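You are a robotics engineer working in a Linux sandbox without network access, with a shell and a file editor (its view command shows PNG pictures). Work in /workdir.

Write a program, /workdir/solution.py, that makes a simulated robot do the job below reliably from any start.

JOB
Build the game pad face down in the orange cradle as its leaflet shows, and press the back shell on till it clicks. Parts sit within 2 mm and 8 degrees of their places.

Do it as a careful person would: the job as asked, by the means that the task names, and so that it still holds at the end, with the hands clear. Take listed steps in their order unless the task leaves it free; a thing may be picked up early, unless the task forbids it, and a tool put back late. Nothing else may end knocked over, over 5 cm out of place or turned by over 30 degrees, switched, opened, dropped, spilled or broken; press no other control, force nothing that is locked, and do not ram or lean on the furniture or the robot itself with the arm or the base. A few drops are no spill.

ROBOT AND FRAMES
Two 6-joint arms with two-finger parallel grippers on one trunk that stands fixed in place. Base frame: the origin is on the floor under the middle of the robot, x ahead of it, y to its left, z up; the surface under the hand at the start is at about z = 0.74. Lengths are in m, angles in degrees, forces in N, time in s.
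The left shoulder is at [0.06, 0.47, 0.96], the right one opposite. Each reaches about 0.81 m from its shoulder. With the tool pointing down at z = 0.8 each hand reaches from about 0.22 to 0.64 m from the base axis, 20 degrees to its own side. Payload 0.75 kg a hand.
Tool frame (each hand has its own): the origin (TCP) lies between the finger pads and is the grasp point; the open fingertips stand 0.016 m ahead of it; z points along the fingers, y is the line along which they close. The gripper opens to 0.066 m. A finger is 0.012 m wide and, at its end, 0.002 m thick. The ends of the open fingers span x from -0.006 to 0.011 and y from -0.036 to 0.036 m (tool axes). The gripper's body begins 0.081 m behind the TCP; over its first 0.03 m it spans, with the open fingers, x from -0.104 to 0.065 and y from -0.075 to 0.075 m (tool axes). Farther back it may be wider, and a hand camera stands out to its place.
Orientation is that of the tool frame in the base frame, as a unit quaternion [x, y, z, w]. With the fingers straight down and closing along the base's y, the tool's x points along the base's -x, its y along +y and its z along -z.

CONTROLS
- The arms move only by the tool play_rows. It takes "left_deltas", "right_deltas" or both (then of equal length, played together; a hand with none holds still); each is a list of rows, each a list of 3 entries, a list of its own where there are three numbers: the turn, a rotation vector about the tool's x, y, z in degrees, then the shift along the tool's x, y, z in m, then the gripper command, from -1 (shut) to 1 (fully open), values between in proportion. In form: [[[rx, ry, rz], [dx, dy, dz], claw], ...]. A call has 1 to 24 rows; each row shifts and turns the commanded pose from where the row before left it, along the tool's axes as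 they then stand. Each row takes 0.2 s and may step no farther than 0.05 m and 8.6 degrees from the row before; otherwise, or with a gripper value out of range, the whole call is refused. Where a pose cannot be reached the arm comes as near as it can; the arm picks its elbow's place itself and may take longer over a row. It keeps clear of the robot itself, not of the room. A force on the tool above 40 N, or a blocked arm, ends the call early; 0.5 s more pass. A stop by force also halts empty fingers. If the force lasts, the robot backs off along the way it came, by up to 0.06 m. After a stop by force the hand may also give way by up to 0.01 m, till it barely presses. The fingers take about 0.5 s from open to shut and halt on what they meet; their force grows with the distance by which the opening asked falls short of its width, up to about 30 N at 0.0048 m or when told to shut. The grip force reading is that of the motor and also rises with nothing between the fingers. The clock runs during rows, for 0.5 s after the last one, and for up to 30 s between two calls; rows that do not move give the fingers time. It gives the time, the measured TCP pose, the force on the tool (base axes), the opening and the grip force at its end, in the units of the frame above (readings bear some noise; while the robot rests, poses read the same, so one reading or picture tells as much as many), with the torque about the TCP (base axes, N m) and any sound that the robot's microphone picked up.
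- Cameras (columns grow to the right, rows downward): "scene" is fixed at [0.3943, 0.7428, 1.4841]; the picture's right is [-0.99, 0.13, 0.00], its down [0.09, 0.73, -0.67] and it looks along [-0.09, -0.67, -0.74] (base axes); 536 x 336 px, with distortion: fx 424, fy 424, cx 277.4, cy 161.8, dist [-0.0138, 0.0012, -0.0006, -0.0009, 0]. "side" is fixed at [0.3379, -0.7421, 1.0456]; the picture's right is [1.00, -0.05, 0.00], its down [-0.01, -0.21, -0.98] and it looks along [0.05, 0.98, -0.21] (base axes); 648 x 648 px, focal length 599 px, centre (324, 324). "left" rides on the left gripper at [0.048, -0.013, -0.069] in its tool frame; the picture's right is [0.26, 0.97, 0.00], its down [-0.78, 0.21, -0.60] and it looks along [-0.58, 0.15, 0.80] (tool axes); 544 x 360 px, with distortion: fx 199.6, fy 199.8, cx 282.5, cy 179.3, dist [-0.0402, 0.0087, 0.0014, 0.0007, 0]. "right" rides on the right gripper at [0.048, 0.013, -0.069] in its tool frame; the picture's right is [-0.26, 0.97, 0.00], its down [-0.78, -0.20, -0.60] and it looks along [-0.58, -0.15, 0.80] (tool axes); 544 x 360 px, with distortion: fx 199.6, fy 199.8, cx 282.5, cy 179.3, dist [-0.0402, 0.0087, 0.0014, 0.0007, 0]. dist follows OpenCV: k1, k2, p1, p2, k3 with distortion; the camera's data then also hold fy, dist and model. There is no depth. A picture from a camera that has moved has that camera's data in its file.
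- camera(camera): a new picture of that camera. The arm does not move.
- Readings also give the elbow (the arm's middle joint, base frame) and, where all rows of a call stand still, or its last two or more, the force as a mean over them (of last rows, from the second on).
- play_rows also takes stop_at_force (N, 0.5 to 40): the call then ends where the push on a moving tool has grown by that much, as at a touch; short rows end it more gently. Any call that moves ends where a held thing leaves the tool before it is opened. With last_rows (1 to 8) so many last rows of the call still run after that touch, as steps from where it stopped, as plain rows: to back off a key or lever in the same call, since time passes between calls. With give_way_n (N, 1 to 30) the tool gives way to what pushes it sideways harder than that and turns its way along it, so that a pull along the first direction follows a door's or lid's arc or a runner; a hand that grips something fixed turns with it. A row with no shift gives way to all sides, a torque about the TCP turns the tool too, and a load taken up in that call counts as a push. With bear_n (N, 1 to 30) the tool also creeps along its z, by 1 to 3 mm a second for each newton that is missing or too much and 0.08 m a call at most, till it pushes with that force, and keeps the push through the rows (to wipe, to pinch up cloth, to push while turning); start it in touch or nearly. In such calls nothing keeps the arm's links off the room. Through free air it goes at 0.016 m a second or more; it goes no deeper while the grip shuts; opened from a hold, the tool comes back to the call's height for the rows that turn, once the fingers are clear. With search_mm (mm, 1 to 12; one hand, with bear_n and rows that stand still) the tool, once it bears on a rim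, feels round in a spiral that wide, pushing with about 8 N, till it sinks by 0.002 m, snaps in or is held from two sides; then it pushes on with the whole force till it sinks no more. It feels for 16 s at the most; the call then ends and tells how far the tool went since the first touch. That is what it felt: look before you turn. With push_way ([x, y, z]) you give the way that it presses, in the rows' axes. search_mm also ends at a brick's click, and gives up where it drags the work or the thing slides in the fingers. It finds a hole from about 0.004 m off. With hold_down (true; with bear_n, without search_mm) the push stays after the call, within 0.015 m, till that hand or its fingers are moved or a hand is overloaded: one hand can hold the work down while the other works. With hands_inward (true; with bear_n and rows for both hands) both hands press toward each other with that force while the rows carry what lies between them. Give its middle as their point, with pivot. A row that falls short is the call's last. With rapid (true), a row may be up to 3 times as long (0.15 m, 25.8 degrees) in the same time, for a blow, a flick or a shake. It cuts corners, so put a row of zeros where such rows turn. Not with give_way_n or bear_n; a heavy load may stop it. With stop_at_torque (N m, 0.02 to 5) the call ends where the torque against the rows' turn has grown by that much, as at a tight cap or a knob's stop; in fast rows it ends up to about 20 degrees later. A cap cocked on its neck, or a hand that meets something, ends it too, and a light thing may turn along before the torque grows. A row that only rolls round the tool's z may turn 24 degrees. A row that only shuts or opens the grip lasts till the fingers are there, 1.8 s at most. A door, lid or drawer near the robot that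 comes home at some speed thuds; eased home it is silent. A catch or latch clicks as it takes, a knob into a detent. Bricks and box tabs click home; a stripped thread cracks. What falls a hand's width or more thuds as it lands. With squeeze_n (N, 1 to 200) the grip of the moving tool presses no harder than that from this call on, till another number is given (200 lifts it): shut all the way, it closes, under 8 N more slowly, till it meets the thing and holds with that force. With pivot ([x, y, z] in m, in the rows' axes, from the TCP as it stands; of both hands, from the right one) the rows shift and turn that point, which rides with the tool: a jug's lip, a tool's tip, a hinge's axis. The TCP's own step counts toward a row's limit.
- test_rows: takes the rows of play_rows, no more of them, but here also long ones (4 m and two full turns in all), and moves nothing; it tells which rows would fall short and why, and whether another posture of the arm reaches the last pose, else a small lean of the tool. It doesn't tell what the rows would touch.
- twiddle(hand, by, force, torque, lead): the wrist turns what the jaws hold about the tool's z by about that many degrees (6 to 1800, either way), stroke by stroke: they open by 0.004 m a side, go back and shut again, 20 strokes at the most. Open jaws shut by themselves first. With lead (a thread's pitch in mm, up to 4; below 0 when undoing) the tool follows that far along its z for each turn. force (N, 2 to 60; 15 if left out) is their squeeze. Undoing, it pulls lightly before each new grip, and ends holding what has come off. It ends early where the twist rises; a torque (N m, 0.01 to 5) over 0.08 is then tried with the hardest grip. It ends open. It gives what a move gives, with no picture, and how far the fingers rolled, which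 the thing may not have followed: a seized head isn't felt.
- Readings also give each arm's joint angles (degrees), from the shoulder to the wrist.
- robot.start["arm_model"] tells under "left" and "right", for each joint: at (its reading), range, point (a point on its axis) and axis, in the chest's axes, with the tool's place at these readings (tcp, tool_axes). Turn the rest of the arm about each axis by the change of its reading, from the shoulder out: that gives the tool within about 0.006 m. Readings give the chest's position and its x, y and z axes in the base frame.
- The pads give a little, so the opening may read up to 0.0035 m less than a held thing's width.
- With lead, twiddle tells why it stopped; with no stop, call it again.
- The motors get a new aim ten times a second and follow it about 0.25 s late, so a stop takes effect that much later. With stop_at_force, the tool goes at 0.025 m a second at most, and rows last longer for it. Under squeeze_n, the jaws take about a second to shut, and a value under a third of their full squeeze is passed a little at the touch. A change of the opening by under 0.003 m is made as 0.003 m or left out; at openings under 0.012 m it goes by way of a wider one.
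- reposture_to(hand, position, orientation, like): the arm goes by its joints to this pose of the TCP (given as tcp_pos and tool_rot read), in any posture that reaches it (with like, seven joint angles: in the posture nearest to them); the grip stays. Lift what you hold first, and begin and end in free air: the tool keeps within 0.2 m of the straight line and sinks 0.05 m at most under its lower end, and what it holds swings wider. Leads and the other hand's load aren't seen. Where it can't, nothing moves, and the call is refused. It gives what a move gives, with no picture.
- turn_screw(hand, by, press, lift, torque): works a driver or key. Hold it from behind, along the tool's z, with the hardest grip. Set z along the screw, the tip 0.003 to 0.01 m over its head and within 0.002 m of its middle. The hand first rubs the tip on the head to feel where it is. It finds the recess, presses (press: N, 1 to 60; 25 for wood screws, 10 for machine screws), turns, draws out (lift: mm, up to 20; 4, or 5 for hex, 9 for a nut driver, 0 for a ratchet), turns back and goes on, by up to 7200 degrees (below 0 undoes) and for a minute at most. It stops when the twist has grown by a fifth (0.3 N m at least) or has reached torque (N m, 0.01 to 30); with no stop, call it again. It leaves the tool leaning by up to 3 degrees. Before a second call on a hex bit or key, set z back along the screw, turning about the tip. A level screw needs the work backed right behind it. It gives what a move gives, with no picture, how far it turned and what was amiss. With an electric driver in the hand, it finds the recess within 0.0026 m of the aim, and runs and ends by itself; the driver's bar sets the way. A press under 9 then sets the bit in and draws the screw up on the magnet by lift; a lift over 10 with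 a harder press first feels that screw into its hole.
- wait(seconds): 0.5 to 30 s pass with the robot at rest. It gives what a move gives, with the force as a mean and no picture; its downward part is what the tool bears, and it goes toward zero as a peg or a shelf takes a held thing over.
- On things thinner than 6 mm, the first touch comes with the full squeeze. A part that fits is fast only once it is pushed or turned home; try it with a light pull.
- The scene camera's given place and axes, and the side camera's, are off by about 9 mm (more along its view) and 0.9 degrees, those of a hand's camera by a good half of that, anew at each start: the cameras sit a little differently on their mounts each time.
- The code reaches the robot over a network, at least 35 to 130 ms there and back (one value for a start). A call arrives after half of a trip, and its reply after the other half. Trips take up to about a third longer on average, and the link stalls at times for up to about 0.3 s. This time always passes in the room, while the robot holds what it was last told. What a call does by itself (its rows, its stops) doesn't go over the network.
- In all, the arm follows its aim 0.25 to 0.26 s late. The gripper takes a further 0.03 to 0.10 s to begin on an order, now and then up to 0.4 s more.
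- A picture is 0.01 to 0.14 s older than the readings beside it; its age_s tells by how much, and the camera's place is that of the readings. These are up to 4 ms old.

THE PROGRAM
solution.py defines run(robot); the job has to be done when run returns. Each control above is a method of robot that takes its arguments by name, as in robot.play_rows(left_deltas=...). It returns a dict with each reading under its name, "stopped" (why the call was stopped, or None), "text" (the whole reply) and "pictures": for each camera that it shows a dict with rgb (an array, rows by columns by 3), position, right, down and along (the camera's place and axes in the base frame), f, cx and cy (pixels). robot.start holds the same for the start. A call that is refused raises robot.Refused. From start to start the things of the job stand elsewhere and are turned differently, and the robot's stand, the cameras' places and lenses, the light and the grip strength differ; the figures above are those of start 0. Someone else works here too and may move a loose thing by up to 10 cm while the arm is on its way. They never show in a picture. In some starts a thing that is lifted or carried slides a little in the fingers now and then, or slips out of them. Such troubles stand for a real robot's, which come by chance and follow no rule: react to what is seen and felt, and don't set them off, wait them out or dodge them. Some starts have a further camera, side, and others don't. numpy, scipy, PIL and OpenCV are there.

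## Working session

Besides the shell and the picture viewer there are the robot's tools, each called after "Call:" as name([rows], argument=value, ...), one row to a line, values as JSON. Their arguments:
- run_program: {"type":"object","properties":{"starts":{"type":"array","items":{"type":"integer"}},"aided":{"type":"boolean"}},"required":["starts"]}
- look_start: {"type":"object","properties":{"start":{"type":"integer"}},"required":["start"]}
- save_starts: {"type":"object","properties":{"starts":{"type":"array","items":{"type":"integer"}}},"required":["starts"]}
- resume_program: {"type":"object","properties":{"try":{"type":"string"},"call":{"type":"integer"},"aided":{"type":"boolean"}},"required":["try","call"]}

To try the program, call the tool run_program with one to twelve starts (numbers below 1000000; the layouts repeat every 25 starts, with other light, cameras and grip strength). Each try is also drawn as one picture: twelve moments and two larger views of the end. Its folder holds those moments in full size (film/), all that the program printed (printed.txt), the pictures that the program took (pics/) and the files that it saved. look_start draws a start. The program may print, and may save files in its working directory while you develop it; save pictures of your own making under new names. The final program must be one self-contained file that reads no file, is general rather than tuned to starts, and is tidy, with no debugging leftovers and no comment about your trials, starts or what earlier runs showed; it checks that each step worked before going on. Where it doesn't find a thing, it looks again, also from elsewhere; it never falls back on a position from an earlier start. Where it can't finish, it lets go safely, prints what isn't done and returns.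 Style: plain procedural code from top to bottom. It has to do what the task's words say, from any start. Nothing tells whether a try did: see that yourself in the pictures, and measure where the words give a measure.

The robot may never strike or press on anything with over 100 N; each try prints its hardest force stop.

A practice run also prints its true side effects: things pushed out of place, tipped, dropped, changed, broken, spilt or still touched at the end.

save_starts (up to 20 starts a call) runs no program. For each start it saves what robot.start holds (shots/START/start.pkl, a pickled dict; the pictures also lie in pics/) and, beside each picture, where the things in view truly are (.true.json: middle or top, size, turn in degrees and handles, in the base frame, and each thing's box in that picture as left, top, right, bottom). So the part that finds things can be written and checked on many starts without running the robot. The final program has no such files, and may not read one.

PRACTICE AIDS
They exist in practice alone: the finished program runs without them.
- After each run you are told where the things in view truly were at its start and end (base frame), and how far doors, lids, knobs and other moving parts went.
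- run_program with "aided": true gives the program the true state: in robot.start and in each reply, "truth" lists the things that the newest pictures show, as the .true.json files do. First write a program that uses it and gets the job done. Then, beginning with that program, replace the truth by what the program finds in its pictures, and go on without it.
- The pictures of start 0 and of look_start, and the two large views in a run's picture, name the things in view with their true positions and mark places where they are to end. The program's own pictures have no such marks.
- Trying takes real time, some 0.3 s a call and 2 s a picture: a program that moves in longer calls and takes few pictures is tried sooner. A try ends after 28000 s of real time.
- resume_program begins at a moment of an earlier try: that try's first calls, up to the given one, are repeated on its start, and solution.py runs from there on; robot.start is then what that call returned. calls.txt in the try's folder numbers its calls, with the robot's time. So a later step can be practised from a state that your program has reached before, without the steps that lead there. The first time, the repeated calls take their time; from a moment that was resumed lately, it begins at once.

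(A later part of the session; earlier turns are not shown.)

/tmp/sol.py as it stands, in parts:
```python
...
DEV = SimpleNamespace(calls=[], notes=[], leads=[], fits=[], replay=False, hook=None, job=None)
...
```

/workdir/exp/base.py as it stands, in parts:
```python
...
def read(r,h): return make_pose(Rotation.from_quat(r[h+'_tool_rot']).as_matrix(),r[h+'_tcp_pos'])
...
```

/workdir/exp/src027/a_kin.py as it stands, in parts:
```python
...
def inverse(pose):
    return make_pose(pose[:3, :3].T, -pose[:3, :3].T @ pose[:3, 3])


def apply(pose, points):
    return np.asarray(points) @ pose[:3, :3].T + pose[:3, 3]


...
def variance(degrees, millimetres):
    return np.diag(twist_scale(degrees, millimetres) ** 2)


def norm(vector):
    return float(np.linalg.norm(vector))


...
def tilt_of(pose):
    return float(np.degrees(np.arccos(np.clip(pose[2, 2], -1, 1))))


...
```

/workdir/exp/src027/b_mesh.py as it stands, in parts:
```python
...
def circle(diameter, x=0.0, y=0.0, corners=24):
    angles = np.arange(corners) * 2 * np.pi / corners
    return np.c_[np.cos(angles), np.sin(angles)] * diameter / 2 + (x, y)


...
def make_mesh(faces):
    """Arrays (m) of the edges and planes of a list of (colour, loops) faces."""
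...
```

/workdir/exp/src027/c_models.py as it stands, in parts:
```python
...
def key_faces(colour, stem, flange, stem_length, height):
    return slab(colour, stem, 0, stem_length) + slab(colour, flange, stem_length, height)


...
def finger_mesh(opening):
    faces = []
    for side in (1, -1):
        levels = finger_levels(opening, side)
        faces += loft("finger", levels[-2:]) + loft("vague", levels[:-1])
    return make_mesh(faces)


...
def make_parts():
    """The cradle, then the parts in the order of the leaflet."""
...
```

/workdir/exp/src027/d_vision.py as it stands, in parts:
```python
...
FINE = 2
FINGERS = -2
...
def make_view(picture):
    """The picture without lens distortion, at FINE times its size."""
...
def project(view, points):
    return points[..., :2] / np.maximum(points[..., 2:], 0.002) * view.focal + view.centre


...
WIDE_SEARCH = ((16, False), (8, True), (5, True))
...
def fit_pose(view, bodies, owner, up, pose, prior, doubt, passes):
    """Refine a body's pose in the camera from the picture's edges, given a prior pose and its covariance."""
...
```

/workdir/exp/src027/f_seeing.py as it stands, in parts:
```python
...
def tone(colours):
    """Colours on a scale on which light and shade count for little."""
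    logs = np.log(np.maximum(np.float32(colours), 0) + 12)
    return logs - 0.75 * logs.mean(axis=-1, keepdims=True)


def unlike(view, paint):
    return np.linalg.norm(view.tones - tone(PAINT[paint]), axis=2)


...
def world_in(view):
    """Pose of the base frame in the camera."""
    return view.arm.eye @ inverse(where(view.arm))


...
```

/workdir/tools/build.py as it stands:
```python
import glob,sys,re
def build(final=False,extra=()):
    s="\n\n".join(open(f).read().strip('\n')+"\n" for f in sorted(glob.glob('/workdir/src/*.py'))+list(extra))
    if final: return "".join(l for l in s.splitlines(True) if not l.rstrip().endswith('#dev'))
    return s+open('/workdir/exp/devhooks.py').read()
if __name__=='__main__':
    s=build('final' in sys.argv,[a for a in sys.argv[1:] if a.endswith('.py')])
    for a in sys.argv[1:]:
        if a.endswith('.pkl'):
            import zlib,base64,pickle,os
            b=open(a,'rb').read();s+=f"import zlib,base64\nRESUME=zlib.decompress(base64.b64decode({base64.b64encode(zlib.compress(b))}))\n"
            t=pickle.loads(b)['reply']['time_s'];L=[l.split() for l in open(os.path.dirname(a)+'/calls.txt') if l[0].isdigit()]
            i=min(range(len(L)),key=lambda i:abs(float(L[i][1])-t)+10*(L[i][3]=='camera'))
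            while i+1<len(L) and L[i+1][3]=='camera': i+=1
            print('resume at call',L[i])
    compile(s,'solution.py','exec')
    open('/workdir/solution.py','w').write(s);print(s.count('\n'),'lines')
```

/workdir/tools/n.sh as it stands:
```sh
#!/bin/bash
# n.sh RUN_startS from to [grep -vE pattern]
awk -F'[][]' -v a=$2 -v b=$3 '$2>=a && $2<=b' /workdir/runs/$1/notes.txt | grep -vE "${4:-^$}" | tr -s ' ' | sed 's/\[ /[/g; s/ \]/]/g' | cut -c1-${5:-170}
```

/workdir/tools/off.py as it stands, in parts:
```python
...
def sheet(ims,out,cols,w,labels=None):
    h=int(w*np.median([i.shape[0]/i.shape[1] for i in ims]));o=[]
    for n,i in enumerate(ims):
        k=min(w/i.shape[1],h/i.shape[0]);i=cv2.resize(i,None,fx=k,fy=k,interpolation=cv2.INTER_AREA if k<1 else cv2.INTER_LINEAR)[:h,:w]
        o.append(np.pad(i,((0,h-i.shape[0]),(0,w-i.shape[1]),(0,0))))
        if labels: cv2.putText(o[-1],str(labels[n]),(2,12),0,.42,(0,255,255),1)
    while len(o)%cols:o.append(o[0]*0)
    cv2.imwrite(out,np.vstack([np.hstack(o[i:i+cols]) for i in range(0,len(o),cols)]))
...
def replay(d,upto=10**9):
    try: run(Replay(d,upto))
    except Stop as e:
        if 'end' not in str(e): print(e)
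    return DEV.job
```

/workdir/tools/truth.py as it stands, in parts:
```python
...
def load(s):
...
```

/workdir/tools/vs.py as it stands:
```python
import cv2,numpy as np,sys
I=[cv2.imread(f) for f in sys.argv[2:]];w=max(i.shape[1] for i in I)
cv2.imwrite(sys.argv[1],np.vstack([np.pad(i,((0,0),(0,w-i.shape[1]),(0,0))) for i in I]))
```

```bash
cd /workdir && export OMP_NUM_THREADS=1 OPENBLAS_NUM_THREADS=1; cat tools/see.py; grep camera runs/027_start317/calls.txt | awk '$1>189' | head -30; ls runs/027_start317/pics | tail -30 | tr '\n' ' '
```

```text
# see.py RUN out cols width item... ; item = call[:name[:mode]]  mode: r raw, p prior, f fit (default), add m<N> for margin
exec(open('/workdir/tools/off.py').read())
d,out,cols,w=sys.argv[1],sys.argv[2],int(sys.argv[3]),int(sys.argv[4])
L=pickle.load(open(glob.glob(f'/workdir/runs/{d}*/log.pkl')[0] if '_' not in d else f'/workdir/runs/{d}/log.pkl','rb'))
P={p.name:p for p in make_parts()};ims=[];lab=[]
for it in sys.argv[5:]:
    a=it.split(':');c=int(a[0]);name=a[1].replace('_',' ') if len(a)>1 else '';mode=a[2] if len(a)>2 else 'f'
    while L['calls'][c-1][0]!='camera': c+=1
    pic=dict(next(iter(L['calls'][c-1][2]['pictures'].values())));pic['rgb']=cv2.imdecode(pic['rgb'],1);v=make_view(pic)
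    F=[f for f in L['fits'] if f['call']==c and name and name in f['name']]
    gam=.5 if 'g' in mode else .7
    if not F: ims.append((255*(np.clip(v.image,0,255)/255)**gam).astype('u1')[:,:,::-1].copy());lab.append(str(c));continue
    f=max(F,key=lambda f:f['fit']['quality']) if 'p' not in mode else F[0]
    B=[(0,P[f['name']].mesh,f['prior'] if 'p' in mode else f['fit']['pose']),(FINGERS,finger_mesh(f['opening']),f['eye'])]+[(1,P[n].mesh,f['world']@T) for n,T in f['others'].items() if n!=f['name']]
    m=int(mode.split('m')[1]) if 'm' in mode else 24
    if 'r' in mode:
        cc,s=window_for(v,B,0,m);ims.append(cv2.resize((255*(np.clip(cut_out(v,cc,s),0,255)/255)**gam).astype('u1')[:,:,::-1],None,fx=3,fy=3,interpolation=cv2.INTER_CUBIC))
    else: ims.append(overlay(v,B,0,m,gam))
    lab.append(f"{c} {f['name'][:12]} s{f['fit']['share']:.2f}")
sheet(ims,out,cols,w,lab)
192 269.2 s camera
194 271.3 s camera
196 273.5 s camera
199 279.9 s camera
201 282.1 s camera
203 284.3 s camera
206 290.9 s camera
208 293.1 s camera
210 295.6 s camera
212 298.4 s camera
214 300.6 s camera
216 303.0 s camera
218 305.2 s camera
221 311.7 s camera
223 314.0 s camera
225 316.6 s camera
227 320.0 s camera
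229 322.2 s camera
231 324.4 s camera
233 327.0 s camera
235_right.json 235_right.png 238_left.json 238_left.png 240_left.json 240_left.png 242_left.json 242_left.png 245_left.json 245_left.png 247_left.json 247_left.png 249_left.json 249_left.png 251_left.json 251_left.png 254_right.json 254_right.png 256_right.json 256_right.png 259_right.json 259_right.png 261_right.json 261_right.png 263_right.json 263_right.png 265_right.json 265_right.png 267_right.json 267_right.png 
```

```bash
cd /workdir && export OMP_NUM_THREADS=1 OPENBLAS_NUM_THREADS=1; python tools/see.py 027_start317 /tmp/a.png 2 760 3 199 223 225; cat tools/off.py
```

```text
import sys,pickle,time,json,glob
sys.path.insert(0,'/workdir/tools')
import build as _b, truth as _t
_src=_b.build();open('/tmp/sol.py','w').write(_src)
exec(compile(_src,'/tmp/sol.py','exec'))
DEV.replay=True
def overlay(view,bodies,owner=None,margin=20,gam=.7):
    c,s=window_for(view,bodies,owner,margin) if owner is not None else (np.zeros(2,int),view.size)
    z=4 if s.max()<150 else 2 if s.max()<400 else 1
    d=render(view,bodies,c,s,z);im=np.clip(cut_out(view,c,s),0,255)
    im=cv2.resize((255*(im/255)**gam).astype('u1'),None,fx=z,fy=z,interpolation=cv2.INTER_CUBIC)
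    n=d.normal[d.face];pa=d.paint[d.face];e=np.zeros(d.face.shape,bool)
    e[1:]|=(np.abs(n[1:]-n[:-1]).sum(2)>.62)|(pa[1:]!=pa[:-1])|(np.abs(d.near[1:]-d.near[:-1])>.3);e[:,1:]|=(np.abs(n[:,1:]-n[:,:-1]).sum(2)>.62)|(pa[:,1:]!=pa[:,:-1])|(np.abs(d.near[:,1:]-d.near[:,:-1])>.3)
    im[e]=im[e]*.45+np.array([255,0,0])*.55
    return im[:,:,::-1].copy()
def sheet(ims,out,cols,w,labels=None):
    h=int(w*np.median([i.shape[0]/i.shape[1] for i in ims]));o=[]
    for n,i in enumerate(ims):
        k=min(w/i.shape[1],h/i.shape[0]);i=cv2.resize(i,None,fx=k,fy=k,interpolation=cv2.INTER_AREA if k<1 else cv2.INTER_LINEAR)[:h,:w]
        o.append(np.pad(i,((0,h-i.shape[0]),(0,w-i.shape[1]),(0,0))))
        if labels: cv2.putText(o[-1],str(labels[n]),(2,12),0,.42,(0,255,255),1)
    while len(o)%cols:o.append(o[0]*0)
    cv2.imwrite(out,np.vstack([np.hstack(o[i:i+cols]) for i in range(0,len(o),cols)]))
class Stop(BaseException): pass
class Replay:
    class Refused(Exception): pass
    def __init__(s,d,upto=10**9):
        s.L=pickle.load(open(glob.glob(f'/workdir/runs/{d}*/log.pkl')[0] if '_' not in d else f'/workdir/runs/{d}/log.pkl','rb'));s.start=s.L['start'];s.i=0;s.upto=upto
        globals()['RESUME']=s.L.get('resume')
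        DEV.calls.clear();DEV.notes.clear();DEV.fits.clear();DEV.leads.clear()
    def __getattr__(s,name):
        def f(**kw):
            if s.i>=min(s.upto,len(s.L['calls'])): raise Stop('end')
            n,k,r=s.L['calls'][s.i];s.i+=1
            if n!=name: raise Stop(f'diverged at {s.i}: {n} vs {name}')
            if isinstance(r,str): raise s.Refused(r)
            r=dict(r)
            if r.get('pictures'): r['pictures']={k:{**p,'rgb':cv2.imdecode(p['rgb'],1)} for k,p in r['pictures'].items()}
            return r
        return f
def replay(d,upto=10**9):
    try: run(Replay(d,upto))
    except Stop as e:
        if 'end' not in str(e): print(e)
    return DEV.job
```

View /tmp/a.png

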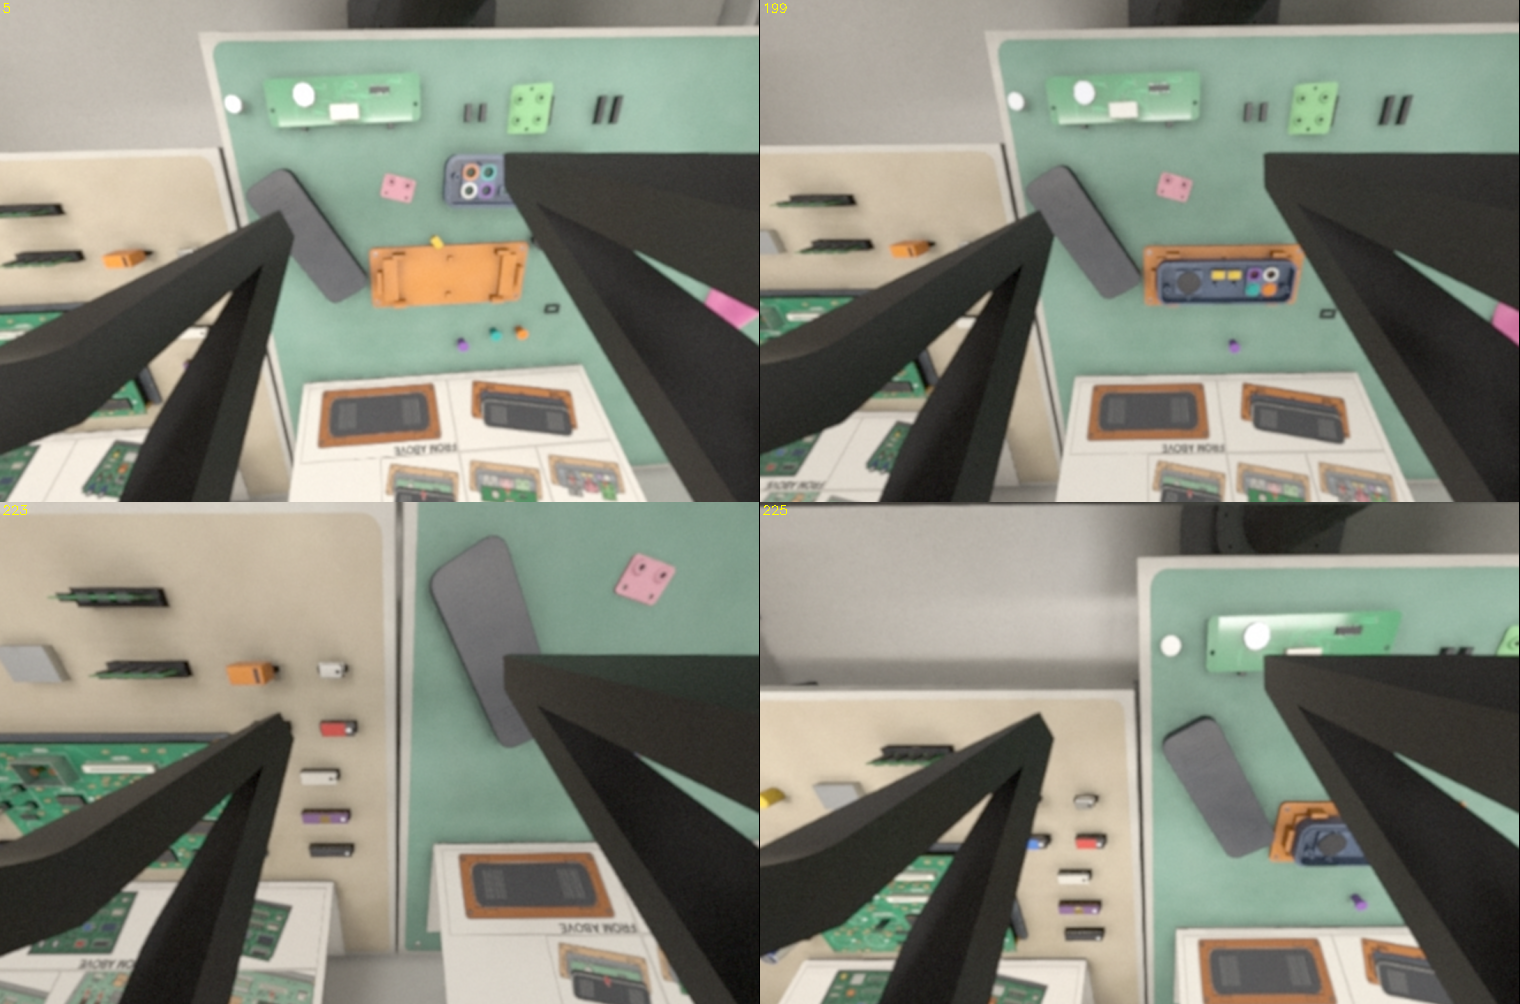

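```bash
cd /workdir && export OMP_NUM_THREADS=1 OPENBLAS_NUM_THREADS=1; cat > /tmp/t.py <<'EOF'
exec(open('/workdir/tools/off.py').read())
_p=patches
def patches(job,view,part):
    r=_p(job,view,part)
    if part.name=='white button':
        px=project(view,apply(world_in(view),np.array([.262,-.288,.754])))/FINE
        x,y=px.astype(int)
        if 10<x<530 and 10<y<350:
            d=unlike(view,'white')[y-10:y+11,x-10:x+11];im=view.image[::2,::2][y-10:y+11,x-10:x+11]
            i=np.unravel_index(im.sum(2).argmax(),d.shape)
            print(len(DEV.calls),view.arm.hand,view.arm.gains,im[i],d[i],(d<.2).sum(),[p[:2,3] for p in r],np.median(view.image[::2,::2][view.mat],axis=0))
    return r
replay('027_start317',20)
EOF
python /tmp/t.py
```

```text
5 right [0.86 0.93 0.94] [223.34 241.39 245.11] 0.100934364 183 [array([ 0.26, -0.22])] [107.   149.86 129.39]
```

```bash
cd /workdir && export OMP_NUM_THREADS=1 OPENBLAS_NUM_THREADS=1; cat > /tmp/t.py <<'EOF'
exec(open('/workdir/tools/off.py').read())
L=pickle.load(open('/workdir/runs/027_start317/log.pkl','rb'))
ims=[]
for c in (5,199,225,227):
    pic=dict(next(iter(L['calls'][c-1][2]['pictures'].values())));pic['rgb']=cv2.imdecode(pic['rgb'],1);view=make_view(pic)
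    view.image*=np.float32([.86,.93,.94])
    view.tones = tone(cv2.GaussianBlur(view.image, (0, 0), 1.2)[::FINE, ::FINE])
    d=unlike(view,'white');m=(d<unlike(view,'mat'))&(d<.21)
    im=np.clip(view.image[::2,::2],0,255).astype('u1').copy();im[m]=im[m]*.5+(127,0,0);im[unlike(view,'mat')<.14]//=2
    ims.append(im[:180,:,::-1].copy())
sheet(ims,'/tmp/a.png',2,760)
EOF
python /tmp/t.py; head -30 runs/027_start317/notes.txt | cut -c1-120
```

```text
[0] eye left 1.00 0.86 [0.84 0.92 0.96]
[0] eye right 0.97 0.79 [0.86 0.93 0.94]
[5]   recognise cradle s0.95 q0.63 n520 t0.01 d0.37 [-0.03  2.64 -2.11  2.97 -1.9  -3.76]
[5]   recognise cradle s0.94 q0.62 n519 t0.01 d0.37 [-0.19  2.54  4.93  3.9  -7.29 -3.78]
[5]   recognise cradle s0.94 q0.62 n517 t0.01 d0.37 [ 0.08  2.61 -9.1   0.13 -9.66 -3.85]
[5]   recognise cradle s0.95 q0.63 n520 t0.01 d0.37 [-0.03  2.64 -2.11  2.97 -1.9  -3.76]
[5]   recognise front shell s0.36 q0.24 n359 t0.02 d0.35 [-0.27  0.43 -0.05 -4.34  2.13  7.43]
[5]   recognise front shell s0.36 q0.23 n363 t0.02 d0.35 [ 0.27 -0.42 -0.06  0.65 -1.37  7.43]
[5]   recognise front shell s0.36 q0.23 n363 t0.02 d0.35 [-0.32  0.38  6.96 -3.78 -0.86  7.26]
[5]   recognise front shell s0.36 q0.23 n359 t0.02 d0.35 [-0.12 -0.14 -0.02  0.06 -0.25  0.79]
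[5]   recognise back shell s0.96 q0.82 n295 t0.01 d0.35 [-0.26  0.14 -0.35 -2.36  0.5   2.38]
[5]   recognise back shell s0.96 q0.82 n296 t0.01 d0.35 [-0.32  0.11  6.65 -0.14 -2.95  2.38]
[5]   recognise back shell s0.96 q0.82 n294 t0.01 d0.35 [-0.29  0.14 -7.34  1.54 -5.18  2.36]
[5]   recognise back shell s0.96 q0.82 n295 t0.01 d0.35 [-0.26  0.14 -0.35 -2.36  0.5   2.38]
[5]   recognise direction contact pad s0.49 q0.32 n78 t0.02 d0.33 [ 3.39  0.79  0.33  1.3  -3.03 -9.43]
[5]   recognise direction contact pad s0.53 q0.33 n85 t0.02 d0.34 [ 17.92 -13.13   2.83   4.26  -0.4  -10.28]
[5]   recognise direction contact pad s0.50 q0.33 n77 t0.02 d0.33 [ 3.33 -1.72 -6.25  1.26 -3.21 -9.43]
[5]   recognise direction contact pad s0.49 q0.33 n77 t0.02 d0.34 [  3.13  -1.44  -6.14   1.36  -3.52 -10.12]
[5]   recognise direction contact pad s0.45 q0.22 n73 t0.02 d0.35 [-14.48 -12.65  -3.05   0.    -2.87  -4.62]
[5]   recognise direction contact pad s0.47 q0.20 n76 t0.02 d0.35 [-12.47 -14.05   4.27   0.65  -2.66  -4.01]
[5]   recognise direction contact pad s0.48 q0.24 n63 t0.02 d0.35 [ 1.06 22.24 -0.26 -0.89 -1.61 -3.5 ]
[5]   recognise direction contact pad s0.53 q0.25 n79 t0.02 d0.35 [ 0.02 16.04 -1.62 -1.31 -4.25 -8.46]
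[5]   recognise button contact pad s0.97 q0.69 n192 t0.01 d0.36 [ 1.77 -6.51  0.25  0.79 -0.07  1.25]
[5]   recognise button contact pad s0.98 q0.68 n193 t0.01 d0.36 [  0.93 -19.99   0.35  -0.26  -0.23   2.56]
[5]   recognise button contact pad s0.98 q0.69 n192 t0.01 d0.36 [-0.7  -6.68 -6.45 -0.69  0.07  1.83]
[5]   recognise button contact pad s0.97 q0.69 n192 t0.01 d0.36 [ 1.77 -6.51  0.25  0.79 -0.07  1.25]
[5]   recognise menu contact pad s1.00 q0.77 n124 t0.00 d0.32 [-1.69 -3.19 -0.46 -0.01  0.24  0.51]
[5]   recognise menu contact pad s1.00 q0.75 n122 t0.00 d0.33 [-13.94  -2.56  -0.11   0.2   -1.15  -0.7 ]
[5]   recognise menu contact pad s1.00 q0.77 n126 t0.00 d0.32 [-2.05 10.06 -0.41  0.72  0.1   1.55]
[5]   recognise menu contact pad s0.61 q0.40 n77 t0.00 d0.32 [-1.3  -1.05  0.41 -0.14  0.16  0.86]
```

View /tmp/a.png

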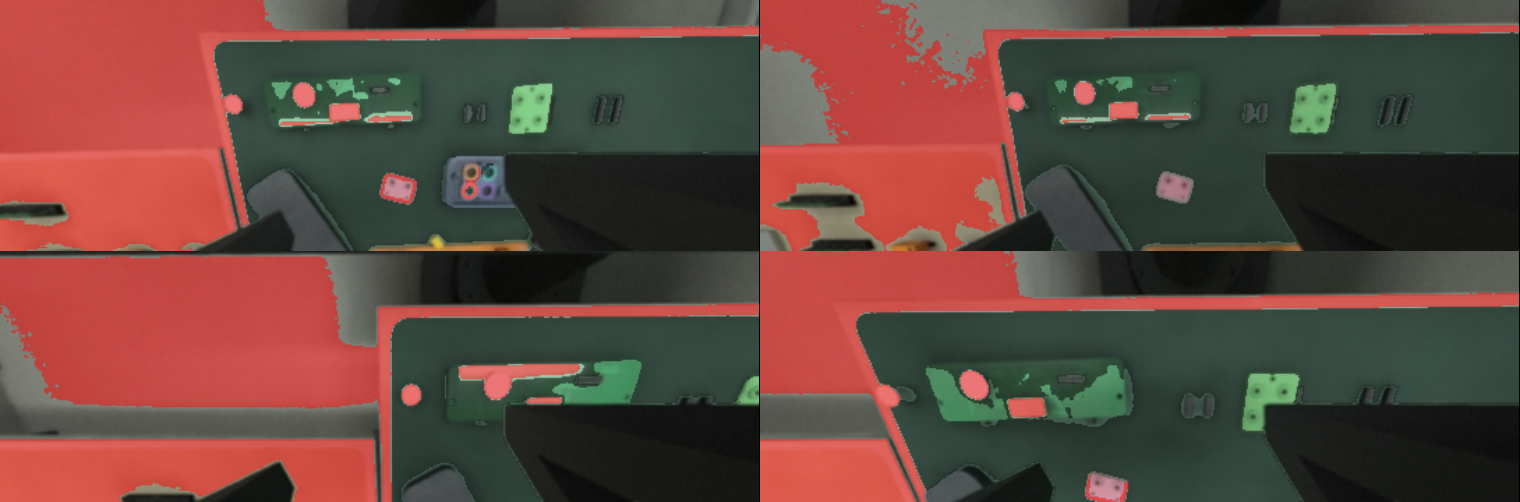

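```bash
cd /workdir && export OMP_NUM_THREADS=1 OPENBLAS_NUM_THREADS=1; python tools/see.py 027_start317 /tmp/a.png 3 400 225:white:m60 225:white:pm60 225:white:rm60;  python tools/see.py 027_start320 /tmp/b.png 3 500 292:menu_contact:m40 292:menu_contact:rm40 292:front_shell; python tools/vs.py /tmp/c.png /tmp/a.png /tmp/b.png
```

```text
(no output)
```

View /tmp/c.png

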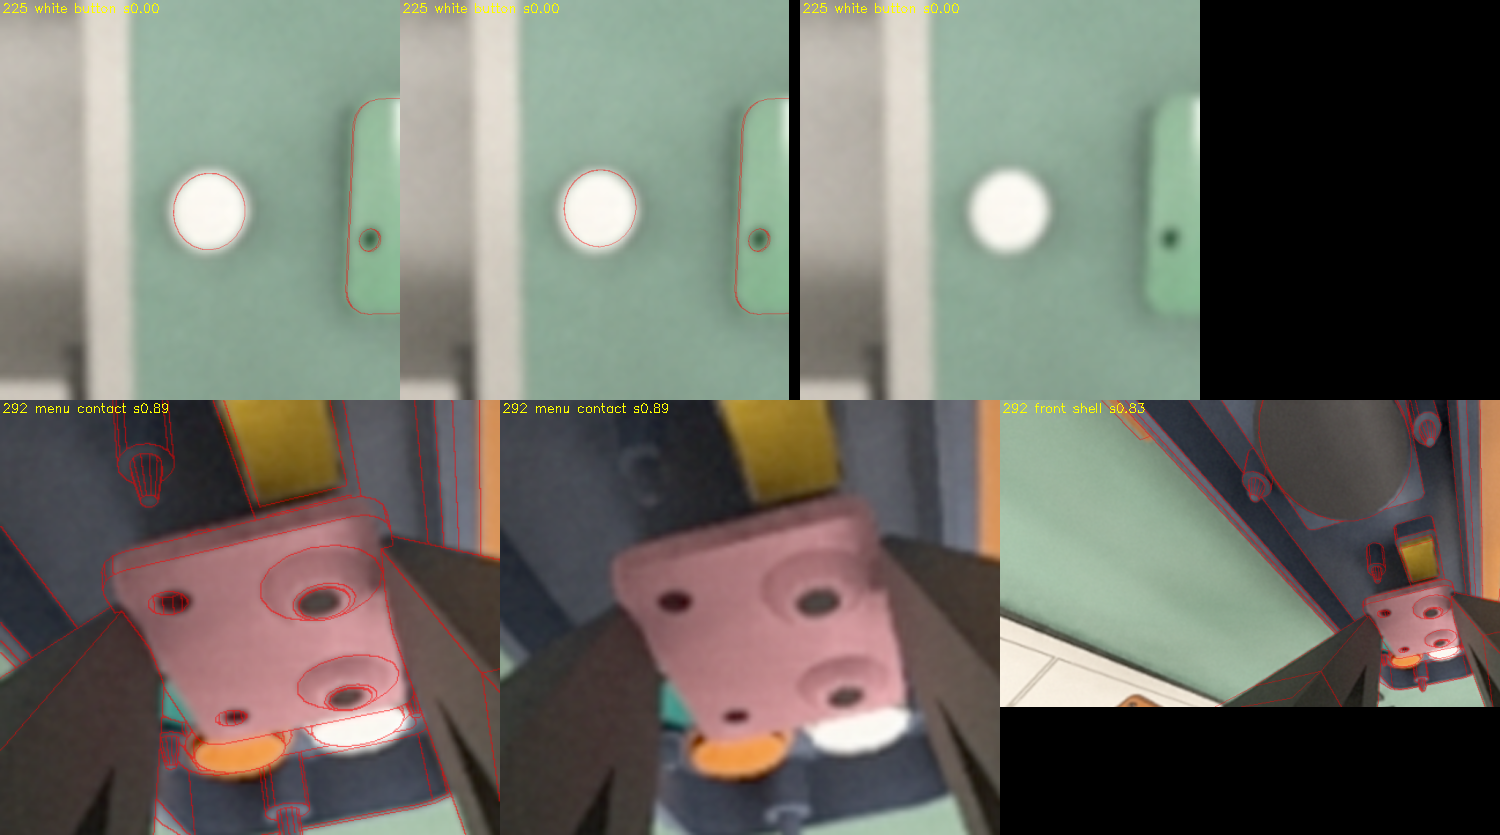

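```bash
cd /workdir && export OMP_NUM_THREADS=1 OPENBLAS_NUM_THREADS=1; cat > /tmp/t.py <<'EOF'
import re,glob,numpy as np,collections
R=collections.defaultdict(dict)
for d in sorted(glob.glob('/workdir/runs/02[147]_*')):
    for l in open(d+'/notes.txt'):
        m=re.match(r'\[(\d+)\]\s+(recognise|track) (.*?) s([\d.]+) q([\d.]+) n(\d+) t\S+ d([\d.]+)',l)
        if m and ('button' in m[3] or 'key' in m[3]) and 'pad' not in m[3]:
            k=(m[3],m[2],'far' if float(m[7])>.19 else 'near');R[k][d,m[1]]=max(R[k].get((d,m[1]),0),float(m[4]))
for k in sorted(R): v=np.array(list(R[k].values()));print(k,len(v),np.percentile(v,[2,10,25,50]).round(2))
EOF
python /tmp/t.py; tools/n.sh 027_start304 201 206 nudge; tools/n.sh 027_start303 218 232 ; tools/n.sh 027_start303 263 280
```

```text
('direction key', 'recognise', 'far') 47 [0.34 0.47 0.87 0.99]
('direction key', 'recognise', 'near') 48 [0.35 0.81 0.89 0.96]
('direction key', 'track', 'far') 100 [0.73 0.79 0.92 0.99]
('direction key', 'track', 'near') 275 [0.61 0.69 0.79 0.9 ]
('first menu key', 'recognise', 'far') 45 [0.6  0.71 0.98 1.  ]
('first menu key', 'recognise', 'near') 57 [0.42 0.53 0.89 0.95]
('first menu key', 'track', 'far') 95 [0.96 1.   1.   1.  ]
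('first menu key', 'track', 'near') 260 [0.68 0.89 0.94 1.  ]
('orange button', 'recognise', 'far') 40 [0.75 0.84 1.   1.  ]
('orange button', 'recognise', 'near') 45 [0.86 0.94 0.96 1.  ]
('orange button', 'track', 'far') 90 [0.   0.81 1.   1.  ]
('orange button', 'track', 'near') 273 [0.75 0.87 0.93 0.99]
('purple button', 'recognise', 'far') 38 [0.86 1.   1.   1.  ]
('purple button', 'recognise', 'near') 38 [0.64 0.94 0.97 0.99]
('purple button', 'track', 'far') 138 [0.97 1.   1.   1.  ]
('purple button', 'track', 'near') 249 [0.72 0.83 0.92 0.98]
('second menu key', 'recognise', 'far') 41 [0.6  0.92 1.   1.  ]
('second menu key', 'recognise', 'near') 53 [0.51 0.85 0.91 0.97]
('second menu key', 'track', 'far') 97 [0.86 1.   1.   1.  ]
('second menu key', 'track', 'near') 279 [0.72 0.85 0.93 1.  ]
('teal button', 'recognise', 'far') 43 [0.34 0.9  1.   1.  ]
('teal button', 'recognise', 'near') 44 [0.11 0.86 0.97 1.  ]
('teal button', 'track', 'far') 106 [1. 1. 1. 1.]
('teal button', 'track', 'near') 260 [0.71 0.84 0.93 0.99]
('white button', 'recognise', 'far') 51 [0.04 0.39 0.72 0.86]
('white button', 'recognise', 'near') 45 [0.43 0.74 0.8  0.86]
('white button', 'track', 'far') 111 [0.7  0.79 0.86 0.95]
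('white button', 'track', 'near') 263 [0.62 0.8  0.91 1.  ]
[201] track front shell s0.94 q0.72 n982 t0.02 d0.13 [0.09 0.01 -0.18 0.63 -0.75 -0.29]
[201] track teal button s0.99 q0.73 n76 t0.01 d0.15 [-1.01 0.73 0.29 0.2 -0.92 0.69]
[201] RESULT teal button True [0.4 -0.26 -0.01 -0.18 -0.34 -0.16] TRUE [522, -30, 755] y-176 t0
[201] ===== white button t 290.30
[201] plan white button right (0, 0, 13.4, 0, 15) lean 19 tilt 0 cost 1.49 spot None q [35. 37. 97. -12. 62. -26.]
[203] recognise white button s0.62 q0.14 n75 t0.02 d0.16 [-0.12 -0.09 18.12 -0.5 0.59 0.85]
[203] recognise white button s0.62 q0.14 n75 t0.02 d0.16 [-0.12 -0.09 18.12 -0.5 0.59 0.85]
[203] MOVED white button TRUE [390, -282, 747] y-73 t0
[203] recognise white button s0.48 q0.10 n61 t0.02 d0.16 [-0.03 0.16 22.09 1.32 -0.18 1.03]
[203] recognise white button s0.23 q0.12 n55 t0.02 d0.16 [-0. -6.2 -1.08 0.26 -0.16 0.27]
[203] recognise white button s0.22 q0.09 n52 t0.01 d0.17 [0.07 1.72 0.28 0.13 -0.29 0.03]
[203] recognise white button s0.20 q0.06 n49 t0.02 d0.16 [-0.02 -0.83 -0.09 0.2 -0.83 1.45]
[203] recognise white button s0.17 q0.08 n41 t0.01 d0.17 [0.01 21.53 3.74 -1.76 -0.57 -0.09]
[203] recognise white button s0.18 q0.06 n45 t0.02 d0.16 [-0.03 0.16 0.08 -0.38 0.4 1.]
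[203] recognise white button s0.34 q0.15 n60 t0.03 d0.17 [0.08 5.37 0.93 0.18 0.16 2.64]
[203] recognise white button s0.22 q0.11 n54 t0.02 d0.17 [-0.04 -18.55 -3.24 0.59 -0.48 0.82]
[205] track front shell s0.94 q0.72 n963 t0.02 d0.26 [-0.02 0.2 0.11 -0.19 0.37 0.34]
[205] recognise white button s0.69 q0.19 n64 t0.02 d0.20 [-0.08 0.05 17.43 0.07 1.02 0.49]
[205] recognise white button s0.20 q0.08 n31 t0.02 d0.20 [0.04 2.85 0.45 -1.51 0.3 0.29]
[205] recognise white button s0.21 q0.08 n36 t0.02 d0.20 [0.03 0.77 0.12 -0.94 -0.36 0.94]
[205] recognise white button s0.25 q0.11 n40 t0.02 d0.20 [0.05 -10.47 -1.89 0.64 0.24 0.55]
[205] recognise white button s0.29 q0.14 n51 t0.02 d0.20 [0.02 -0.68 -0.16 0.28 0.24 0.1]
[205] recognise white button s0.21 q0.11 n35 t0.02 d0.20 [0.02 19.48 3.43 -1.98 -0.2 0.76]
[205] recognise white button s0.25 q0.11 n50 t0.02 d0.20 [-0.01 10.24 1.81 -0.38 0. 0.38]
[205] recognise white button s0.32 q0.14 n53 t0.03 d0.20 [0.02 4.81 0.83 -0.06 -0.07 0.83]
[205] recognise white button s0.69 q0.19 n64 t0.02 d0.20 [-0.08 0.05 17.43 0.07 1.02 0.49]
[205] plan white button right (0, 0, 13.4, 0, 15) lean 19 tilt 0 cost 1.32 spot None q [31. 39. 93. -3. 66. -6.]
[218] track front shell s0.91 q0.66 n947 t0.01 d0.19 [0.22 0.02 0.05 -0.64 0.35 -0.09]
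[218] track teal button s0.97 q0.83 n66 t0.01 d0.17 [-0.8 -1.21 0.39 -1.26 0.75 2.11]
[218] RESULT teal button True [-0.06 -0.05 0.08 -0.01 0.01 -0.1] TRUE [523, 70, 755] y44 t0
[218] ===== white button t 325.50
[218] plan white button left (0, 0, 13.4, 0, 15) lean 34 tilt 0 cost 4.38 spot None q [-41. 63. 51. 15. 35. 155.]
[221] recognise white button s0.84 q0.74 n90 t0.01 d0.16 [-0.02 0.41 3.91 1.93 -0.02 2.06]
[221] recognise white button s0.84 q0.74 n90 t0.01 d0.16 [-0.02 0.41 3.91 1.93 -0.02 2.06]
[221] plan white button left (0, 0, 13.4, 0, 15) lean 34 tilt 0 cost 4.15 spot None q [-42. 63. 50. 18. 36. 150.]
[224] track white button s1.00 q0.93 n68 t0.01 d0.14 [-0.53 0.6 -3. 0.52 0.29 2.16]
[224] plan white button left (0, 0, 13.4, 0, 15) lean 34 tilt 0 cost 4.13 spot None q [-42. 63. 50. 18. 36. 149.]
[225] nudge [0.6 6.68 -9.25 -1.31 2.48 1.36] miss [0.43 -1.31 -0.06]
[226] track white button s1.00 q0.97 n74 t0.01 d0.12 [-0.02 0.15 0.91 0.17 -0.07 2.21]
[227] nudge [0.03 4.54 -7.09 0.18 3.09 -0.48] miss [-0.94 -0.82 0.17]
[228] nudge [0.08 0.12 -0.2 0.07 0.08 0.24] miss [0.61 0.59 1.94]
[229] nudge [-0.07 -0.04 0.54 0.22 -0.66 -0.25] miss [1.02 -0.34 3.07]
[230] nudge [-0.02 0.28 -0.11 -0.11 0.14 0.21] miss [1.4 -1.63 3.04]
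[230] FAILED PICK
[231] nudge [-0.56 -8.24 12.17 1.58 -2.96 -2.29] miss [1. -0.27 -0.2]
[263] track front shell s0.92 q0.71 n965 t0.02 d0.18 [0.01 -0.03 0.38 -0.17 -0.32 0.46]
[263] track white button s1.00 q0.98 n84 t0.01 d0.15 [-0.83 -0.25 1.38 -0.98 1.3 2.35]
[263] RESULT white button True [-0.12 0.11 0.25 0.06 0.03 0.15] TRUE [503, 90, 755] y-12 t0
[263] ===== purple button t 386.60
[263] plan purple button left (0, 0, 13.4, 0, 15) lean 19 tilt 0 cost 0.92 spot None q [-31. 56. 59. -9. 48. -154.]
[265] recognise purple button s0.02 q0.00 n2 t0.12 d0.17 [-0. 0. 0.65 -2.2 -1.44 -0.01]
[265] MOVED purple button TRUE [523, 90, 755] y-14 t0
[265] recognise purple button s0.25 q0.16 n31 t0.10 d0.25 [0.01 13. 2.29 -2.91 -0.54 3.02]
[265] recognise purple button s0.32 q0.16 n42 t0.10 d0.25 [0. -9.6 -1.7 -0.5 -0.23 1.66]
[265] recognise purple button s0.19 q0.11 n12 t0.10 d0.24 [0. -0.01 0.33 -0.91 0.87 0.06]
[265] recognise purple button s0.20 q0.03 n7 t0.00 d0.25 [0.01 13.53 2.39 -3.33 0.25 -1.63]
[265] recognise purple button s0.33 q0.21 n32 t0.10 d0.25 [0.02 -13.86 -2.44 2.07 -0.34 2.01]
[265] recognise purple button s0.33 q0.22 n31 t0.10 d0.25 [0.03 -35.54 -6.27 4.66 -1.19 5.86]
[265] recognise purple button s0.59 q0.16 n13 t0.10 d0.25 [0.01 22.11 3.89 -5.06 -0.76 4.35]
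[265] recognise purple button none
[267] track front shell s0.89 q0.63 n891 t0.02 d0.19 [0.1 -0.18 0.07 0.01 -0.03 0.07]
[267] recognise purple button s1.00 q0.84 n51 t0.01 d0.24 [-0.01 0.07 -1.56 -0.94 0.42 0.29]
[267] recognise purple button s0.52 q0.24 n33 t0.03 d0.24 [0. -0.67 -0.11 -1.28 0.09 -0.83]
[267] recognise purple button s0.55 q0.24 n34 t0.03 d0.24 [-0. -19.74 -3.47 2.48 0.15 -1.15]
[267] recognise purple button s0.35 q0.20 n23 t0.03 d0.24 [-0. 5.89 1.04 -1.15 0.33 -2.05]
[267] recognise purple button s0.56 q0.26 n40 t0.03 d0.23 [-0.01 0.01 -1.3 1.31 0.08 -0.03]
[267] recognise purple button s0.54 q0.25 n36 t0.03 d0.24 [0.01 19.83 3.51 -3.51 0.11 -0.88]
[267] recognise purple button s0.37 q0.19 n24 t0.03 d0.24 [-0. -13.71 -2.42 1.28 0.06 -0.53]
[267] recognise purple button s0.23 q0.10 n19 t0.01 d0.24 [0. -9.88 -1.75 -0.68 0.01 -0.32]
[267] recognise purple button s1.00 q0.84 n51 t0.01 d0.24 [-0.01 0.07 -1.56 -0.94 0.42 0.29]
[267] plan purple button left (0, 0, 13.4, 0, 15) lean 27 tilt 0 cost 3.81 spot None q [-38. 65. 43. 12. 47. 154.]
[270] track front shell s1.00 q0.51 n48 t0.05 d0.21 [0.34 -0.09 0.2 0.26 0.02 -0.26]
[270] recognise purple button s0.99 q0.66 n112 t0.01 d0.16 [0.1 0.09 1.18 0.52 -0.52 1.07]
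[270] recognise purple button s0.39 q0.19 n64 t0.02 d0.16 [0.07 3.93 0.68 -0.63 0.15 0.15]
[270] recognise purple button s0.29 q0.11 n45 t0.03 d0.16 [0.04 -5.44 -0.97 1.79 0.54 -2.28]
[270] recognise purple button s0.32 q0.15 n55 t0.03 d0.16 [0.04 -8.02 -1.42 1.18 -0.01 0.44]
[270] recognise purple button s0.38 q0.18 n63 t0.02 d0.16 [0.07 -15.84 -2.83 0.77 0.28 -0.18]
[270] recognise purple button s0.26 q0.07 n50 t0.01 d0.16 [0.02 -1.33 -0.22 0.26 -0.09 0.09]
[270] recognise purple button s0.22 q0.08 n46 t0.01 d0.16 [0.01 0.14 0.02 -0.65 -0.04 -0.05]
[270] recognise purple button s0.24 q0.10 n47 t0.03 d0.16 [-0.01 0.62 0.09 -0.82 0.12 -0.31]
[270] recognise purple button s0.99 q0.66 n112 t0.01 d0.16 [0.1 0.09 1.18 0.52 -0.52 1.07]
[270] plan purple button left (0, 0, 13.4, 0, 15) lean 27 tilt 0 cost 3.28 spot None q [-38. 65. 44. 12. 47. 154.]
[273] track front shell s0.92 q0.66 n808 t0.02 d0.18 [0. 0.07 0.1 0.16 0.04 0.13]
[273] track purple button s1.00 q0.64 n66 t0.01 d0.14 [0.02 0.06 -2.26 -0.29 -0.24 0.9]
[273] plan purple button left (0, 0, 13.4, 0, 15) lean 27 tilt 0 cost 3.40 spot None q [-38. 65. 43. 13. 47. 152.]
[274] nudge [0.24 8.44 -12.34 -0.11 4.3 -0.21] miss [1.09 0.84 0.34]
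[275] track front shell s0.90 q0.61 n550 t0.03 d0.17 [0.17 0. 0.01 0.06 0.29 -0.08]
[275] track purple button s0.97 q0.62 n73 t0.01 d0.12 [0.02 0.31 5.07 -0.31 -0.29 1.92]
[276] STOP None
[276] nudge [-0.2 6.63 -11.19 0.35 4.9 -0.8] miss [-4.09 2.66 10.7]
[276] FAILED PICK
[277] nudge [-0.67 -4.78 6.49 1.22 -1.11 -2.62] miss [-3.78 -2.12 -9.97]
```

```bash
cd /workdir && export OMP_NUM_THREADS=1 OPENBLAS_NUM_THREADS=1; python tools/see.py 027_start304 /tmp/a.png 4 350 203:white:m30 203:white:rm30 205:white:m30 205:white:rm30;  python tools/edges.py /tmp/b.png 4 350 027_start304:203:white 027_start304:205:white 027_start303:221:white 027_start317:5:white; python tools/vs.py /tmp/c.png /tmp/a.png /tmp/b.png
```

```text
(no output)
```

View /tmp/c.png

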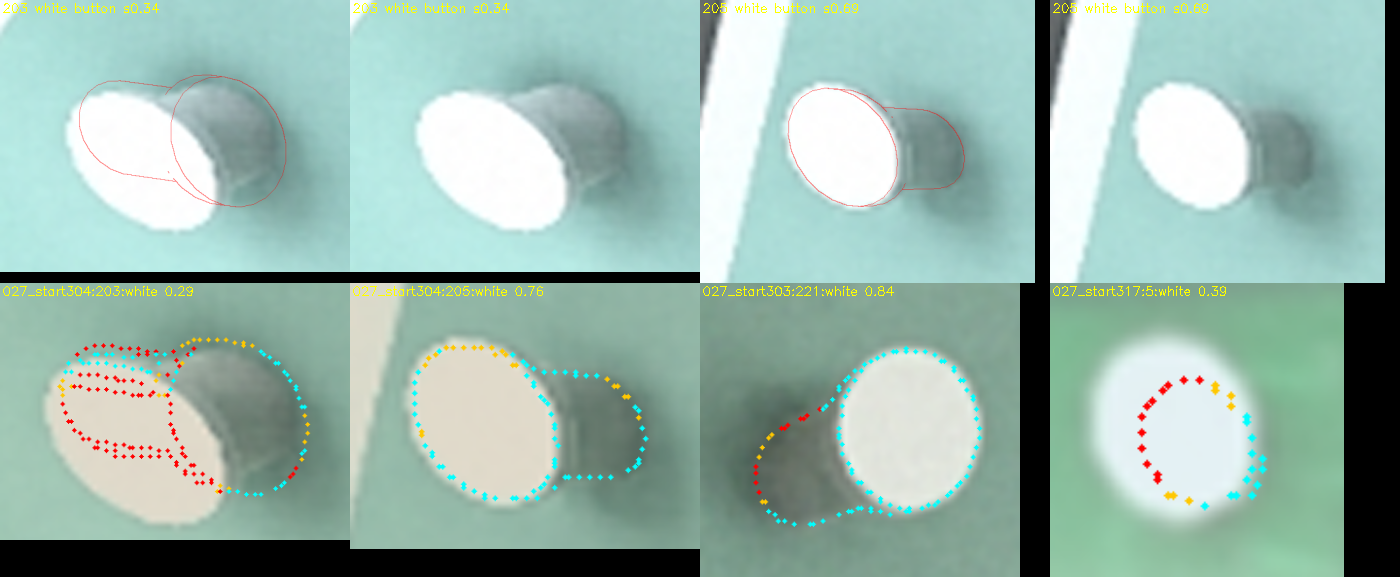

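```bash
cd /workdir && export OMP_NUM_THREADS=1 OPENBLAS_NUM_THREADS=1; cat > /tmp/t.py <<'EOF'
exec(open('/workdir/tools/off.py').read())
P={p.name:p for p in make_parts()}
import collections
R=collections.defaultdict(list)
for d in sorted(glob.glob('/workdir/runs/02[147]_*')):
    L=pickle.load(open(d+'/log.pkl','rb'));best={}
    for f in L['fits']:
        if f['name'] in('white button','orange button') and f['what']=='recognise' and tilt_of(inverse(f['world'])@f['prior'])<3:
            T=[t for t in L['calls'][f['call']-1][2].get('truth',[]) if t['name']=='pad button' and norm(t['centre'][:2]-(inverse(f['world'])@f['fit']['pose'])[:2,3])<.022]
            if T: best[f['call'],f['name']]=f
    for (c,n),f in best.items():
        pic=dict(next(iter(L['calls'][c-1][2]['pictures'].values())));pic['rgb']=cv2.imdecode(pic['rgb'],1);v=make_view(pic);v.image*=f['gains']
        o=[]
        for D,S in ((15,11),(15.4,11),(15.8,11),(16.2,11),(15.8,11.5)):
            mesh=make_mesh(key_faces(n.split()[0],circle(S),circle(D),12.4,14.4))
            B=[(0,mesh,f['prior']),(FINGERS,finger_mesh(f['opening']),f['eye'])]
            fit=fit_pose(v,B,0,f['world'][:3,2],f['prior'],f['prior'],variance((.5,.5,15),(15,15,1.5)),WIDE_SEARCH)
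            o.append((fit.share,fit.quality) if fit else (0,0))
        R[n,norm(f['prior'][:3,3])>.19].append(o)
for k,v in R.items():
    v=np.array(v);print(k,len(v));print(np.percentile(v[...,0],[3,10,25,50],axis=0));print(v[...,1].mean(0))
EOF
time python /tmp/t.py
```

```text
('orange button', True) 36
[[0.97 1.   1.   1.   1.  ]
 [1.   1.   1.   1.   1.  ]
 [1.   1.   1.   1.   1.  ]
 [1.   1.   1.   1.   1.  ]]
[0.65 0.77 0.81 0.78 0.8 ]
('white button', True) 41
[[0.51 0.75 0.76 0.75 0.79]
 [0.78 0.81 0.81 0.8  0.8 ]
 [0.81 0.83 0.86 0.84 0.85]
 [0.94 0.96 0.97 0.97 0.97]]
[0.47 0.69 0.79 0.8  0.79]
('orange button', False) 44
[[0.94 0.93 0.89 0.76 0.94]
 [0.95 0.96 0.94 0.81 0.96]
 [0.98 0.98 0.98 0.91 0.98]
 [1.   1.   1.   0.98 0.99]]
[0.74 0.76 0.7  0.63 0.74]
('white button', False) 43
[[0.7  0.76 0.75 0.73 0.76]
 [0.78 0.8  0.78 0.74 0.82]
 [0.82 0.84 0.82 0.78 0.84]
 [0.85 0.86 0.85 0.81 0.86]]
[0.64 0.71 0.7  0.67 0.71]
real	0m27.272s
user	0m27.811s
sys	0m0.760s
```

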